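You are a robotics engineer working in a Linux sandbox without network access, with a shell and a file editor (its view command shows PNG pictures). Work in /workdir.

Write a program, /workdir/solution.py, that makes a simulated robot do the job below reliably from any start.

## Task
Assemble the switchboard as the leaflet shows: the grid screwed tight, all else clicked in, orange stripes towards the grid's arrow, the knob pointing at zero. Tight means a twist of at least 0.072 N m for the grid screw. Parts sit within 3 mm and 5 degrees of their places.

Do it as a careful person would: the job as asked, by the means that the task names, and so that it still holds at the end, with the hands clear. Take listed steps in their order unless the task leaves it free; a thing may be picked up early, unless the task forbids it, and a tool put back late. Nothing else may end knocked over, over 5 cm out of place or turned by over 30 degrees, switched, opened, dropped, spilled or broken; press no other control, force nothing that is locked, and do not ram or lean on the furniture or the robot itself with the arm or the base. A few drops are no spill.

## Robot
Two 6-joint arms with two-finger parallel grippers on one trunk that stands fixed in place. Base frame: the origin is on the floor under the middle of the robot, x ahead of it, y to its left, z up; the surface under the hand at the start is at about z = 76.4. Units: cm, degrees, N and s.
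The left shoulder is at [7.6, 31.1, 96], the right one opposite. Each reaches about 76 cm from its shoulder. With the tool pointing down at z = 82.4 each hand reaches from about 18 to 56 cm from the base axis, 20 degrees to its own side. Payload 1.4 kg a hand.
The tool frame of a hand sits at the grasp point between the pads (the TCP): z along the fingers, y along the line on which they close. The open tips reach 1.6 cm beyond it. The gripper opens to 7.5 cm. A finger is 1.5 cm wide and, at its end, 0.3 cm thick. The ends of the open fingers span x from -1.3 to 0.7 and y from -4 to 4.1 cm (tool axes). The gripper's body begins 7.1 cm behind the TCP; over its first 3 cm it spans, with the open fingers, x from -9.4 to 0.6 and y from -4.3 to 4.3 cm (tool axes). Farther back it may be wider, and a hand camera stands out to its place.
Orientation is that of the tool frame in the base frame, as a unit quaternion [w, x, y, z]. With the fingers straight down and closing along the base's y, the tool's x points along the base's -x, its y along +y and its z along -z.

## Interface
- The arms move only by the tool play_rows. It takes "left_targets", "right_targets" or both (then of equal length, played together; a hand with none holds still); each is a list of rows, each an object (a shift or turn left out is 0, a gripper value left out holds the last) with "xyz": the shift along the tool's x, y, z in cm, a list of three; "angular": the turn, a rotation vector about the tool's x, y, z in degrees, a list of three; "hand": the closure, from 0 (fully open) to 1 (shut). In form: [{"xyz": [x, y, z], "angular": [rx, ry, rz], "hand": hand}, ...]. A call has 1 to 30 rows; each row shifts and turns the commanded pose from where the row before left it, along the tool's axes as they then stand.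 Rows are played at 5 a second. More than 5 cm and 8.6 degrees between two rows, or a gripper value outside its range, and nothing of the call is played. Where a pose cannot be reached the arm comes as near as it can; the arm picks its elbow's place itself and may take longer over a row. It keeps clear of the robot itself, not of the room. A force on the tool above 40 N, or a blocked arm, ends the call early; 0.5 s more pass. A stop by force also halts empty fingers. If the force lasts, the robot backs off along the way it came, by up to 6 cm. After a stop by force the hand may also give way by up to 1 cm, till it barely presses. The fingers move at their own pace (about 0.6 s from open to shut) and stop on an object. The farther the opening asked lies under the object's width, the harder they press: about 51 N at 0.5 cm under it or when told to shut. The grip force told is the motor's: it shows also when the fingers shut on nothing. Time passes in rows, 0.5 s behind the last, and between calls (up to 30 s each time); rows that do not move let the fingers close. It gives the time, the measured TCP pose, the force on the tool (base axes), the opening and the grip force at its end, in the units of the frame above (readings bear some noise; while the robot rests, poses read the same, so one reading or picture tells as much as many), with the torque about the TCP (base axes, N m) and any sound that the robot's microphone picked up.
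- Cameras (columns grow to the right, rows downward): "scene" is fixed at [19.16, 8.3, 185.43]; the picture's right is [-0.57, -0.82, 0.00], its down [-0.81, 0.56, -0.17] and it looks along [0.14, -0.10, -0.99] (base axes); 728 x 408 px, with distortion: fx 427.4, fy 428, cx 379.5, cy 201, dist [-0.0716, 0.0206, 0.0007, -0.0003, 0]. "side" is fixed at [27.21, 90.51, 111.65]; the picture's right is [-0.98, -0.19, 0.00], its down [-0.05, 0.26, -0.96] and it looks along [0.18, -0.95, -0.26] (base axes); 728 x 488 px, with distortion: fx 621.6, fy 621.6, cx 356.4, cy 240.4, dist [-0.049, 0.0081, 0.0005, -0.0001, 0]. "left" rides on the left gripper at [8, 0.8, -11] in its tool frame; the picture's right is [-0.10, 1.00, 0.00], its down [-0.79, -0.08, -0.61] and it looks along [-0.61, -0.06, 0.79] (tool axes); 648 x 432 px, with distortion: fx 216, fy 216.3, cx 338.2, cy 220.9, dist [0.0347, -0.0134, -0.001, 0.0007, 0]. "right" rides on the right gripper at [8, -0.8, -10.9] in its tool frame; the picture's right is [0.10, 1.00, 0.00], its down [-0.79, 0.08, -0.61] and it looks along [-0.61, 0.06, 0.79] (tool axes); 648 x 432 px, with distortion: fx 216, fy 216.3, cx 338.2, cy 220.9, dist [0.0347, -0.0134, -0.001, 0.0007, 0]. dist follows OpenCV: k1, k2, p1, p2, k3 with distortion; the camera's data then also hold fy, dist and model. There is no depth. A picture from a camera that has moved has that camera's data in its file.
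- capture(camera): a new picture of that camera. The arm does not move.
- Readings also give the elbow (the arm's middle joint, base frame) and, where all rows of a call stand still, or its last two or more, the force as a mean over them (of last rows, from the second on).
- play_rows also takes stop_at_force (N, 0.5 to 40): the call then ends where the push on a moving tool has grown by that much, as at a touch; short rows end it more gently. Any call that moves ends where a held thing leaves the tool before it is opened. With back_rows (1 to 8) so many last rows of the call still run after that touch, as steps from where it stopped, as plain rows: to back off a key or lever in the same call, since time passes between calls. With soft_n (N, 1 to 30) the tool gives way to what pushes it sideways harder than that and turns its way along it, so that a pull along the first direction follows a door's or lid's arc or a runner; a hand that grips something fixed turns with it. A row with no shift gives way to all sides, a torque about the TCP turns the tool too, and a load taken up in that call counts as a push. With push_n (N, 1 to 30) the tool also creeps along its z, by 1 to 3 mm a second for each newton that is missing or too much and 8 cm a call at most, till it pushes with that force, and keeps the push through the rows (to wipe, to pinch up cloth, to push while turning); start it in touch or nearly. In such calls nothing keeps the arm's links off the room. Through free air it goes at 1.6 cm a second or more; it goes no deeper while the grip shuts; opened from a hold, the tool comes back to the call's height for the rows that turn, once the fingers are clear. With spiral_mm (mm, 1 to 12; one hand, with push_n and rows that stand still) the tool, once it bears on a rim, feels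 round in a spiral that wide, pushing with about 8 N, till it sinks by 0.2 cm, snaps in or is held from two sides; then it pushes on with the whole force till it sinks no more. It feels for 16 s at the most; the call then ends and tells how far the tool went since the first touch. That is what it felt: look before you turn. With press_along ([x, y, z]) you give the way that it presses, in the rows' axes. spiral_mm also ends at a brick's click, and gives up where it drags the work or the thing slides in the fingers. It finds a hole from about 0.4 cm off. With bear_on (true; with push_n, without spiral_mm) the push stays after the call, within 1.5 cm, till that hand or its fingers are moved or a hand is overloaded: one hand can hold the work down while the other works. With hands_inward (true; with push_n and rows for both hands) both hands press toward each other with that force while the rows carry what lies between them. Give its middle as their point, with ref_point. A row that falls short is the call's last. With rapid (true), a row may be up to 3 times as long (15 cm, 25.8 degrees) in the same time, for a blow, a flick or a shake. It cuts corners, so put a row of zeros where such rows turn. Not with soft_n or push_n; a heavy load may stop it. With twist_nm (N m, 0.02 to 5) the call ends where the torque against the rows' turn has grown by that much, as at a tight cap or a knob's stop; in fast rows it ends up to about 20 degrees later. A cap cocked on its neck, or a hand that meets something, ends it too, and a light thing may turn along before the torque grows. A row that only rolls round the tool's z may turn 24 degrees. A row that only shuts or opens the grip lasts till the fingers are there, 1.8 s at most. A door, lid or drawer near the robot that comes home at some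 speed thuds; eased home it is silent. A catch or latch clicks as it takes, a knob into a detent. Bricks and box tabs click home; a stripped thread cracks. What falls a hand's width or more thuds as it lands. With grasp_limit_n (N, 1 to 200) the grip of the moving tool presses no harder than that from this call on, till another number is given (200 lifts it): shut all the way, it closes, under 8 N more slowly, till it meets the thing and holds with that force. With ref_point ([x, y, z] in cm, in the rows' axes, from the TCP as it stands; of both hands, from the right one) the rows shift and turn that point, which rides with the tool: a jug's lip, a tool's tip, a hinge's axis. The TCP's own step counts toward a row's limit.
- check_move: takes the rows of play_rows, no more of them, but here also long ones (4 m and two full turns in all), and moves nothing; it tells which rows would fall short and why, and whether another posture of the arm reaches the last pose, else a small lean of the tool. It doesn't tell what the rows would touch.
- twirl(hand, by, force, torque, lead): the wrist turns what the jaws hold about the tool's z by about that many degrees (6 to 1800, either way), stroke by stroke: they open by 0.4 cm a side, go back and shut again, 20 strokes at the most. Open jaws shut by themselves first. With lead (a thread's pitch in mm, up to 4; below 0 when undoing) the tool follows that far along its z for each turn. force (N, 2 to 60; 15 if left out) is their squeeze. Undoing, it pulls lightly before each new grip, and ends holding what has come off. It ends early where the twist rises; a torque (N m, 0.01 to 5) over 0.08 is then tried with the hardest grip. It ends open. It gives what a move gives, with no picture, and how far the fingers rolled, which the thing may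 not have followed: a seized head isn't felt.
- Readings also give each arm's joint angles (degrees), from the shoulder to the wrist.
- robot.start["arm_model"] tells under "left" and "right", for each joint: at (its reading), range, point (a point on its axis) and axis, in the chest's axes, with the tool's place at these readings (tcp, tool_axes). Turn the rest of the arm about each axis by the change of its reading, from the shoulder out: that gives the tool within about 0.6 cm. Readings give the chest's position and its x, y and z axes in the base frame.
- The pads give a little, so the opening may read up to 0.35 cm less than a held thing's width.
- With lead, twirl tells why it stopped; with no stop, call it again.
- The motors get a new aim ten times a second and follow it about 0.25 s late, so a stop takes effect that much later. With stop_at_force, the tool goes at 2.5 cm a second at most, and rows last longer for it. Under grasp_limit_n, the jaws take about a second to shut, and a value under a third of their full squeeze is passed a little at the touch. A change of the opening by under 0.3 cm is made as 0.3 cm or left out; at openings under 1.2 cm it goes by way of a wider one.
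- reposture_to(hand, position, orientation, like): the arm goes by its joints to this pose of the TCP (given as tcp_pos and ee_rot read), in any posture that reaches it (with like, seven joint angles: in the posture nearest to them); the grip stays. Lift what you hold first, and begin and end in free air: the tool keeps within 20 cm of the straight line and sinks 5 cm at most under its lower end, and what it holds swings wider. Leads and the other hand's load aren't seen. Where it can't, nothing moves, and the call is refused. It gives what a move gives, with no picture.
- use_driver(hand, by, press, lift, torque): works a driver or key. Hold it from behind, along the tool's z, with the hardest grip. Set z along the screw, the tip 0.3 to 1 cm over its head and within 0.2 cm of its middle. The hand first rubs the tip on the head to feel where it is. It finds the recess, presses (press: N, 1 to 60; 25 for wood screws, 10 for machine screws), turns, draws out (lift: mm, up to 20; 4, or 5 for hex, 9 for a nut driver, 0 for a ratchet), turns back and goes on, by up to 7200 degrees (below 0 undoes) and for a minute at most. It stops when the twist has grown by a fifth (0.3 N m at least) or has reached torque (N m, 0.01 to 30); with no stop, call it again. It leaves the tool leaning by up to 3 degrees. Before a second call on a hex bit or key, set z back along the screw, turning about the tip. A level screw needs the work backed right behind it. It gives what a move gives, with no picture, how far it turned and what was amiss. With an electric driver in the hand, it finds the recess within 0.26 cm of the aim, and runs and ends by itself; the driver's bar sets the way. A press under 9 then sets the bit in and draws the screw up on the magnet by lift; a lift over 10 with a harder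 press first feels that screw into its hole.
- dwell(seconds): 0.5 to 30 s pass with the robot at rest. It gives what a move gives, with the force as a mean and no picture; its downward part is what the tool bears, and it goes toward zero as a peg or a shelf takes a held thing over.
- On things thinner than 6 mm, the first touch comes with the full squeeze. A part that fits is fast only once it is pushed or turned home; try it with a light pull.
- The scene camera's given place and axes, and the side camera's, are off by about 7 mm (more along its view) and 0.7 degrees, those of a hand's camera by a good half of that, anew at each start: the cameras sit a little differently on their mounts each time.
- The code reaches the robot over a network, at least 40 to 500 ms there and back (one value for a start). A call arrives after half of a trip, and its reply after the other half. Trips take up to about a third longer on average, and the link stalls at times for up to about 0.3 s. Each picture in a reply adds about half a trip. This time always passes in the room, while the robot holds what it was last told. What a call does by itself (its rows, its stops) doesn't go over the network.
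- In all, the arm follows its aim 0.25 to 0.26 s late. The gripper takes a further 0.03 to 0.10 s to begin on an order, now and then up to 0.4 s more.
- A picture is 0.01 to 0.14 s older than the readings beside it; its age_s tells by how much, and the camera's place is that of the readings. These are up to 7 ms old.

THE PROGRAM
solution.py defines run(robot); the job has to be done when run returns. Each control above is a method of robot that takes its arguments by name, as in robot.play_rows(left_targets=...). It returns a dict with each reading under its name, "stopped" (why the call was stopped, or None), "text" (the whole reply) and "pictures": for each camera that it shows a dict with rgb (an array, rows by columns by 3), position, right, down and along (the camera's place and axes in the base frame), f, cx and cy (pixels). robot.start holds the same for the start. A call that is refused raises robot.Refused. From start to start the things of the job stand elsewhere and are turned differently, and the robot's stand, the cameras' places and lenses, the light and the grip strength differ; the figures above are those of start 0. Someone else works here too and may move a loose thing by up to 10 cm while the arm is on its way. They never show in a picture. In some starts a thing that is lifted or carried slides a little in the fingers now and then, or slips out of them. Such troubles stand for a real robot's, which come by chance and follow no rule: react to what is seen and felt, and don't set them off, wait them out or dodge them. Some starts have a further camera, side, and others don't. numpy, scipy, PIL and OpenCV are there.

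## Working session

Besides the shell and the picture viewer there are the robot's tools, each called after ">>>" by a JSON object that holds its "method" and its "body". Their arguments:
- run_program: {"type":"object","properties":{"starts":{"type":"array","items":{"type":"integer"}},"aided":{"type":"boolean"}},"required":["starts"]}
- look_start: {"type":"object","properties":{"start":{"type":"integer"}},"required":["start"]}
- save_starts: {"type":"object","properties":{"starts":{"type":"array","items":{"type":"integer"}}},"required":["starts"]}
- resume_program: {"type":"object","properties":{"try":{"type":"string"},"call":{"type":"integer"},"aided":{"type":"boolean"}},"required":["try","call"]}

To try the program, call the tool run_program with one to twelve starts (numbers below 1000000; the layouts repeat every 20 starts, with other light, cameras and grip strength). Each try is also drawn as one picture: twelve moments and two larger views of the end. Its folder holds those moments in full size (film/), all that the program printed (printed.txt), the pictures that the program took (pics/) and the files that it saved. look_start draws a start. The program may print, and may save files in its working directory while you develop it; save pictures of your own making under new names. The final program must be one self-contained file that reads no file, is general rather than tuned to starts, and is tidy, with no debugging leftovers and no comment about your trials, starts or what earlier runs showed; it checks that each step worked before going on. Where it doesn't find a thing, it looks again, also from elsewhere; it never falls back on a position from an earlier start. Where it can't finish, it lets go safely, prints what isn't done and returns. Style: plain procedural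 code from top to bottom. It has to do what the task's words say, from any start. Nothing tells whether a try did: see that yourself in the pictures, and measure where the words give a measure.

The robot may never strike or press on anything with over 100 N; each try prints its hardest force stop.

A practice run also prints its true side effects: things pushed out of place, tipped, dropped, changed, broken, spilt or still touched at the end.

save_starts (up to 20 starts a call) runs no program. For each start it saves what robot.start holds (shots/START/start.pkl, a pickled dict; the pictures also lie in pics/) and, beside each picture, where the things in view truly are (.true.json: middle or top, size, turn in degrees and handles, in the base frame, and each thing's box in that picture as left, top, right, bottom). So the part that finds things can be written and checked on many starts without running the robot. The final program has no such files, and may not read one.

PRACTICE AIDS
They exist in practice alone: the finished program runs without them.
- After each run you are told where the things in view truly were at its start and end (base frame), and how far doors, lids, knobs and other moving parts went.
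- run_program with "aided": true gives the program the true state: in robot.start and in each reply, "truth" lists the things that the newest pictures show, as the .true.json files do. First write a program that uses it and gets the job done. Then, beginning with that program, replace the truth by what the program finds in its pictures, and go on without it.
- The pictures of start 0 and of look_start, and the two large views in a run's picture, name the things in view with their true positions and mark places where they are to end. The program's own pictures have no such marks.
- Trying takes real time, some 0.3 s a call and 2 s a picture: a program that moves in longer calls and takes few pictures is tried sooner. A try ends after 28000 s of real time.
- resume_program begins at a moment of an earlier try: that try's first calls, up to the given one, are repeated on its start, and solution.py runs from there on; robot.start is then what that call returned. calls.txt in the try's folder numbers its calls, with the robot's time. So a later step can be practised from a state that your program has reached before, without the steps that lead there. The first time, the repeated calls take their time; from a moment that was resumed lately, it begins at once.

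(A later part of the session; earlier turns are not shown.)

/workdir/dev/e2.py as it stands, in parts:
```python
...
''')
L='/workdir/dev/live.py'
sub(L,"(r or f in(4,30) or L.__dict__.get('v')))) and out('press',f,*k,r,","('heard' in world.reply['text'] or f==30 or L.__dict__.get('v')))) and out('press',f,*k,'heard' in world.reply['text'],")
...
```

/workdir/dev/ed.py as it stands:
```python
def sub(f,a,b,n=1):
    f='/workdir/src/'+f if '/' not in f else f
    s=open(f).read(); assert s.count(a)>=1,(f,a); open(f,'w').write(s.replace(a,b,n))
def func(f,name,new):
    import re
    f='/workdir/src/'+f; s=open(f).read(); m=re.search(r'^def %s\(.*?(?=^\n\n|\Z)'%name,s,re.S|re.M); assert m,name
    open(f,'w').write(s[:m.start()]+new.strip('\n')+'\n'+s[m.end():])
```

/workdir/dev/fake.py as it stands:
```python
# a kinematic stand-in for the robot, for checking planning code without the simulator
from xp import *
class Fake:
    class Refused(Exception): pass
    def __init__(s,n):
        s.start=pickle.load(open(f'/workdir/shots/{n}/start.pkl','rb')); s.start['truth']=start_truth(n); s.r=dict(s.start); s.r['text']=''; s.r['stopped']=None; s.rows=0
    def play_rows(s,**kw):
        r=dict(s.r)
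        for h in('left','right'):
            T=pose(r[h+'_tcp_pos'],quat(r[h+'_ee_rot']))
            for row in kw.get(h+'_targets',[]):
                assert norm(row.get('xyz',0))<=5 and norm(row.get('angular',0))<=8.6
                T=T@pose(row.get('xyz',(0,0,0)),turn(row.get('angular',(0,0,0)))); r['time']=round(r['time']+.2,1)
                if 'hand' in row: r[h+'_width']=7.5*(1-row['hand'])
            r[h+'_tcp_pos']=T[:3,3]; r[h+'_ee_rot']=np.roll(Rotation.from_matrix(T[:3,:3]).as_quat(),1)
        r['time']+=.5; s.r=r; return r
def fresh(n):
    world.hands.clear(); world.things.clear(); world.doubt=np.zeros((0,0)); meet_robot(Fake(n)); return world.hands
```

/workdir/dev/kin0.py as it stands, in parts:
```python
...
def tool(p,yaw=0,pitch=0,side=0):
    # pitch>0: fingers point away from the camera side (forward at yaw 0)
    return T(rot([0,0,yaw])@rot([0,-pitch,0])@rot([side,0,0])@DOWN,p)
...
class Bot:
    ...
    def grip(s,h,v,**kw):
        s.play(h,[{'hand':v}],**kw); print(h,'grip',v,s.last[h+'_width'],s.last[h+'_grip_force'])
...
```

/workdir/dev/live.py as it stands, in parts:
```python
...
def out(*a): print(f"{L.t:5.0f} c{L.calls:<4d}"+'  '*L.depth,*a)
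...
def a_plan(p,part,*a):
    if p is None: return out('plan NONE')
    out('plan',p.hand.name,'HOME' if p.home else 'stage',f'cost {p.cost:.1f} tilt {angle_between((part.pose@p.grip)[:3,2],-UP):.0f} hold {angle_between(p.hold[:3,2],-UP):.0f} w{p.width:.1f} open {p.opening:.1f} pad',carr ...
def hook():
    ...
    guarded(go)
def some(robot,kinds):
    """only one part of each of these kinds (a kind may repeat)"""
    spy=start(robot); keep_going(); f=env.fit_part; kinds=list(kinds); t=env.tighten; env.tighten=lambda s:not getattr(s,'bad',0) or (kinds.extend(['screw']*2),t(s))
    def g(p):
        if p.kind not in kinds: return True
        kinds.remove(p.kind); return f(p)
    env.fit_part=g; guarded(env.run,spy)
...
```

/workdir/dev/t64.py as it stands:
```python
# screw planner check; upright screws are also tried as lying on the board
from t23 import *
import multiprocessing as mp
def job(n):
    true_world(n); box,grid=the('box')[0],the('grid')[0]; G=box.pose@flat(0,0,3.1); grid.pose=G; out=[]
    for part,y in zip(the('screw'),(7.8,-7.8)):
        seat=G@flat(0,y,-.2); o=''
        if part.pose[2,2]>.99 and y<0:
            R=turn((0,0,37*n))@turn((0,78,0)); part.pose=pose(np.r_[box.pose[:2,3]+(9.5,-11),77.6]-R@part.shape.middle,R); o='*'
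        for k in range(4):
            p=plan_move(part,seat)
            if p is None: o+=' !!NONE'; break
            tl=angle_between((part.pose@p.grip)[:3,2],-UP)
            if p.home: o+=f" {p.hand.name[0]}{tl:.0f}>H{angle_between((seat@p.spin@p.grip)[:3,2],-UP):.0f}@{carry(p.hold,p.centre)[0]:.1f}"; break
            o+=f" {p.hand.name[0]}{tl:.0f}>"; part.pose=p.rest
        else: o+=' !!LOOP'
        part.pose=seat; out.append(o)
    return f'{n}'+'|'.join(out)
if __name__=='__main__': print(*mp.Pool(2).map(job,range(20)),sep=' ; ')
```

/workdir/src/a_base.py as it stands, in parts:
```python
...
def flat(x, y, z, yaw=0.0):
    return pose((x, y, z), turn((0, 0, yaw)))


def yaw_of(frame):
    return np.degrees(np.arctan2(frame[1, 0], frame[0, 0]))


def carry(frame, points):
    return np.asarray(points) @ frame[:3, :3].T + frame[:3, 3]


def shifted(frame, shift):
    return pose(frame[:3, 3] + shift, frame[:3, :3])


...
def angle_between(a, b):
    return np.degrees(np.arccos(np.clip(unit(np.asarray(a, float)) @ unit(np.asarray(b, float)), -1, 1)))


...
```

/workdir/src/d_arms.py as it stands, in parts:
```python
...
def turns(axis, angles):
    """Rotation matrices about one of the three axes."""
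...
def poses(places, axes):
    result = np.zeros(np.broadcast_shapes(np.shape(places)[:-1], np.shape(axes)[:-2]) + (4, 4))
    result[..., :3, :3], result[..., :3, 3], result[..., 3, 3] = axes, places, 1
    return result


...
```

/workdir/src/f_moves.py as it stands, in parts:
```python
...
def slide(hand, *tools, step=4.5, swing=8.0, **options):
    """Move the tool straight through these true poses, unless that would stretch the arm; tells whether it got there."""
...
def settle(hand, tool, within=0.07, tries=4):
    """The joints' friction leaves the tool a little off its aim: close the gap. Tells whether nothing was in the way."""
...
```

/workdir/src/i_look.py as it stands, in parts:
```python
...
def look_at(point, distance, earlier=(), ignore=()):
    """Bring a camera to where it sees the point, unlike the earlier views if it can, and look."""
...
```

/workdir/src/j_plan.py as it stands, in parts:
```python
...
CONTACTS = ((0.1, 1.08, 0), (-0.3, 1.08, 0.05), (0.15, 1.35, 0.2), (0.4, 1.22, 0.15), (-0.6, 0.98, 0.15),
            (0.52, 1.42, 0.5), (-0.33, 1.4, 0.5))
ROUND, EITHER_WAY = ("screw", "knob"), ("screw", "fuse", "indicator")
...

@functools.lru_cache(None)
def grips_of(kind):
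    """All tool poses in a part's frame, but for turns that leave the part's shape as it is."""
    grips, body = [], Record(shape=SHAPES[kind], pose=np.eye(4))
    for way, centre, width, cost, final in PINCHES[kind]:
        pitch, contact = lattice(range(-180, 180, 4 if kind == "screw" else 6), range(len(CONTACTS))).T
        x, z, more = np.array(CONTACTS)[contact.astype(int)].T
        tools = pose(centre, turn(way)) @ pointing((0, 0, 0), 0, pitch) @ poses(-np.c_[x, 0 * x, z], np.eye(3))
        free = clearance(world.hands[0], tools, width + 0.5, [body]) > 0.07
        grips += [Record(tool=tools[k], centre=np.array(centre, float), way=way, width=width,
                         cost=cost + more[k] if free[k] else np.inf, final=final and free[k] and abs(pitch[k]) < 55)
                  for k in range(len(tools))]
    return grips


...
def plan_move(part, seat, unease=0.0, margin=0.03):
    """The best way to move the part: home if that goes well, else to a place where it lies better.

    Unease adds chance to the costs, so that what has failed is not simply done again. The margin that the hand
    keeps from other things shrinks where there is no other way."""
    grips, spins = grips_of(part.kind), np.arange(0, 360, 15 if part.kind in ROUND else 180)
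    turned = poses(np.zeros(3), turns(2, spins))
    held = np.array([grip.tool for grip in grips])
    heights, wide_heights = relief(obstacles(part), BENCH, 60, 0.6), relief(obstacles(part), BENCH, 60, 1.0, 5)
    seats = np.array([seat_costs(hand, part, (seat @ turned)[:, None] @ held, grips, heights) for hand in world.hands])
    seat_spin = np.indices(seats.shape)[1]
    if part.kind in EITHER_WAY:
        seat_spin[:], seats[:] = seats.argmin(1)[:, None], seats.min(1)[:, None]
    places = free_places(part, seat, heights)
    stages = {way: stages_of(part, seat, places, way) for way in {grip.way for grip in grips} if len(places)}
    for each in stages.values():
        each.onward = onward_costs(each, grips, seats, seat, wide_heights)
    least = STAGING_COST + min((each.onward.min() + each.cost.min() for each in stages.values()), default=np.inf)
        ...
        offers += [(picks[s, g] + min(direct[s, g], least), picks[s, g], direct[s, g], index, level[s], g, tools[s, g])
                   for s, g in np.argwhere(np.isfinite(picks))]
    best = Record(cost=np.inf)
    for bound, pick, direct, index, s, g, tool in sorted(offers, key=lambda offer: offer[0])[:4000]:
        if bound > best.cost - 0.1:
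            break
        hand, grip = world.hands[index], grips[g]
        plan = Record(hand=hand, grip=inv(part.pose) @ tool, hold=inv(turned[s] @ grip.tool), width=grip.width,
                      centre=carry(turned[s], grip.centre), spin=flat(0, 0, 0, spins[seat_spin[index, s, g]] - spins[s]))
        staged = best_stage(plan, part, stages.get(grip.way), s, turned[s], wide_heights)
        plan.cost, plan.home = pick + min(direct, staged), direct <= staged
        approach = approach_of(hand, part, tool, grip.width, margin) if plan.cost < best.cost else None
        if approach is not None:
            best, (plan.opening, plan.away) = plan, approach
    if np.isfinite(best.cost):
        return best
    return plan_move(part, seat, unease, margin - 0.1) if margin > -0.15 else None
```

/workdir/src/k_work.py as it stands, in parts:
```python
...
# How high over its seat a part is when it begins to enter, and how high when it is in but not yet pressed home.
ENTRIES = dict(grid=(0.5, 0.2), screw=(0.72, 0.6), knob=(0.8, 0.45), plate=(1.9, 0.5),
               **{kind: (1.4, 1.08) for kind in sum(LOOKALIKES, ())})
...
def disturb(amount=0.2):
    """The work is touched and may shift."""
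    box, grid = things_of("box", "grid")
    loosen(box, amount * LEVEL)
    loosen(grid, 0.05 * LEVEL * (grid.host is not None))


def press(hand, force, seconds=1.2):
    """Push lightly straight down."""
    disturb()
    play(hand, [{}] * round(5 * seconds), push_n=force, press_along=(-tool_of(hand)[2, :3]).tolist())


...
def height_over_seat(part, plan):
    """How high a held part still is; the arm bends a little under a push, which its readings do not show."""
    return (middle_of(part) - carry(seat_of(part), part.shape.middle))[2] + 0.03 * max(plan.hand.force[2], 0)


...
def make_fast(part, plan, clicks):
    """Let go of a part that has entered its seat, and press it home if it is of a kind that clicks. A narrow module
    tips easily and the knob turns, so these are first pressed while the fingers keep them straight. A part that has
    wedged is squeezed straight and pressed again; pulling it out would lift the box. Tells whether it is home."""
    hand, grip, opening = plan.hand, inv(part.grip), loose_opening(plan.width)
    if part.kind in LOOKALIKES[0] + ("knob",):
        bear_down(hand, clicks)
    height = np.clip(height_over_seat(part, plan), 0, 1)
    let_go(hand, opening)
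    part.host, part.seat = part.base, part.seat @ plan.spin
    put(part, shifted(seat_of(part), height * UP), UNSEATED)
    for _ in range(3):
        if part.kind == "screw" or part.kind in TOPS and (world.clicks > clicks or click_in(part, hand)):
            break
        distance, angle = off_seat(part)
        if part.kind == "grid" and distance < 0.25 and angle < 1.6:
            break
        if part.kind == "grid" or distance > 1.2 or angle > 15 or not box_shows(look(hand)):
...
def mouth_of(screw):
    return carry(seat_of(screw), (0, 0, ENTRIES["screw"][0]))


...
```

```bash
cd /workdir; ./scr 045
```

```text
== 101: PH-t24-h24-0.15 p0.75 LUT h0.23 p:-0.2,0.,0.7/1 h0.23 r:-0.03,0.01,0.5/0 =>T | PH-t35-h20-0.1 takeX NONE NONE NONE Ps-t43-h116-0.52 Ps-t43-h116-0.52 Ps-t3-h80-0.15 PH-t50-h28-0.52 p0.68 LUT h0.47 p:-0.18,-0.1,0.7/1 h0.37 r:-0.37,0.11,0.7/77 =>T | seekT seekT inspX seekT inspX seekT inspX seekT inspX seekT Ps-t32-h68-0.4 Ps-t32-h68-0.4 Ps-t32-h68-0.4 takeX inspX seekT NONE NONE NONE =>F | seekT seekT seekT inspX seekT inspX seekT NONE NONE NONE inspX seekT inspX seekT inspX seekT inspX seekT inspX seekT inspX seekT inspX seekT inspX seekT inspX =>F | seekT TIF
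== 103: Ps-t38-h140-0.4 PH-t43-h36-0.52 p0.61 LUT h0.28 p:0.,-0.1,0.8/1 h0.30 r:0.,-0.5,0.6/65 =>T | PH-t24-h24-0.52 p0.81 LUT h0.37 p:-0.04,-0.,0.8/1 h0.37 r:-0.04,-0.,0.5/0 =>T | seekT seekT inspX seekT inspX seekT inspX seekT inspX seekT inspX seekT inspX seekT inspX seekT inspX =>F | seekT seekT seekT inspX seekT inspX seekT inspX seekT PH-t47-h28-0.4 takeX inspX seekT PH-t42-h36-0.1 takeX inspX seekT inspX seekT PH-t50-h28-0.52 takeX PH-t53-h24-0.4 takeX inspX seekT inspX seekT inspX seekT inspX seekT inspX =>F | seekT TIF
== 105: PH-t20-h20-0.1 p0.81 LUT h0.38 p:-0.1,-0.1,0.8/1 h0.26 r:0.,0.,0.5/0 =>T | PH-t43-h36-0.52 p0.77 LUT h0.29 p:0.2,-0.,0.8/2 h0.29 r:0.,-0.,0.5/0 =>T |
== 106: Ps-t35-h112-0.4 Ps-t2-h76-0.4 PH-t49-h24-0.4 p0.84 LUT h0.40 p:-0.1,-0.2,0.9/5 h0.37 r:0.,0.,0.5/0 =>T | Ps-t43-h136-0.4 PH-t47-h32-0.52 p0.57 LUF PH-t46-h32-0.52 p0.47 LUT h0.45 p:0.,0.2,0.8/1 h0.47 r:0.,-0.3,0.7/53 =>T | DROP seekT seekT seekT seekT TIF
== 108: Ps-t37-h76-0.52 PH-t47-h32-0.52 p0.51 LUT h0.42 p:0.1,0.,0.9/0 h0.46 r:-0.04,0.,0.5/0 =>T | Ps-t34-h144-0.15 Ps-t40-h136--0.3 inspX seekT PH-t50-h28-0.52 p0.55 LUT h0.37 p:0.13,0.2,0.8/1 h0.42 r:0.04,-0.,0.5/0 =>T |
== 109: Ps-t50-h4-0.52 PH-t50-h28-0.52 p0.77 LUT h0.28 p:0.1,-0.1,0.8/2 h0.28 r:0.,0.,0.5/0 =>T | PH-t36-h36-0.1 p0.80 LUT h0.29 p:0.,-0.1,0.7/2 h0.26 r:0.,-0.,0.5/0 =>T |
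== 110: Ps-t36-h72-0.52 PH-t51-h28-0.52 p0.75 LUT h0.39 p:0.1,-0.1,0.9/1 h0.39 r:0.,0.,0.5/0 =>T | Ps-t18-h68-0.52 PH-t47-h32-0.52 p0.57 LUT h0.34 p:-0.1,-0.,0.9/2 h0.34 r:-0.3,0.1,0.6/33 =>T | TIT
== 111: Ps-t30-h108-0.4 takeX Ps-t30-h108-0.4 takeX Ps-t33-h108-0.4 takeX Ps-t30-h108-0.4 inspX seekT PH-t44-h32-0.52 p0.79 LUT h0.34 p:-0.1,0.,0.8/2 h0.27 r:0.,0.,0.5/0 =>T | PH-t20-h20-0.1 p0.65 LUT h0.40 p:0.,0.,0.7/1 h0.24 r:0.,0.,0.5/0 =>T |
== 112: Ps-t38-h112-0.52 PH-t47-h32-0.52 p0.84 LUT h0.33 p:0.2,-0.2,0.9/3 h0.33 r:-0.2,-0.1,0.7/48 =>T | PH-t21-h20-0.1 p0.63 LUT h0.74 h0.80 h0.81 h0.83 h0.57 p:0.13,0.6,0.9/36 h0.25 r:0.13,0.4,0.7/46 =>T | seekT seekT inspX seekT inspX seekT inspX seekT inspX seekT inspX seekT inspX seekT inspX seekT inspX =>F | seekT seekT seekT inspX seekT inspX seekT inspX seekT inspX seekT inspX seekT inspX seekT inspX seekT inspX =>F | seekT TIF seekT TIT
== 115: Ps-t42-h120-0.4 PH-t43-h36-0.52 p0.77 LUT h0.49 p:0.,-0.1,1./2 h0.42 r:0.,0.,0.5/0 =>T | Ps-t49-h28-0.52 Ps-t41-h136--0.3 inspX seekT Ps-t3-h76-0.15 PH-t48-h32-0.52 p0.60 LUT h0.39 p:0.1,0.1,0.8/3 h0.39 r:0.,-0.2,0.5/32 =>T | seekT DROP seekT seekT TIT
== 116: Ps-t1-h76-0.4 PH-t44-h36-0.52 p0.65 LUT h0.45 p:0.,-0.09,0.9/3 h0.35 r:0.01,0.01,0.5/0 =>T | Ps-t18-h92-0.4 takeX inspX seekT Ps-t5-h84-0.52 PH-t48-h28-0.52 p0.66 LUT h0.41 p:-0.11,-0.01,0.8/2 h0.26 r:0.1,0.08,0.6/23 =>T | seekT seekT Ps-t19-h64-0.52 Ps-t19-h64-0.52 takeX inspX seekT inspX seekT Ps-t31-h108-0.52 Ps-t31-h108-0.52 Ps-t31-h108-0.52 takeX Ps-t17-h68--0.33 Ps-t17-h68--0.33 Ps-t17-h68--0.33 takeX Ps-t23-h92-0.52 takeX Ps-t31-h108-0.52 Ps-t31-h108-0.52 Ps-t31-h108-0.52 takeX =>F | seekT seekT TIT
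== 119: PH-t36-h40-0.15 p0.82 LUT h0.33 p:0.07,-0.1,0.9/4 h0.33 r:0.07,0.,0.5/0 =>T | Ps-t44-h136-0.4 PH-t43-h32-0.15 p0.65 LUT h0.46 p:0.03,-0.01,0.7/5 h0.30 r:-0.07,-0.,0.5/0 =>T |
```

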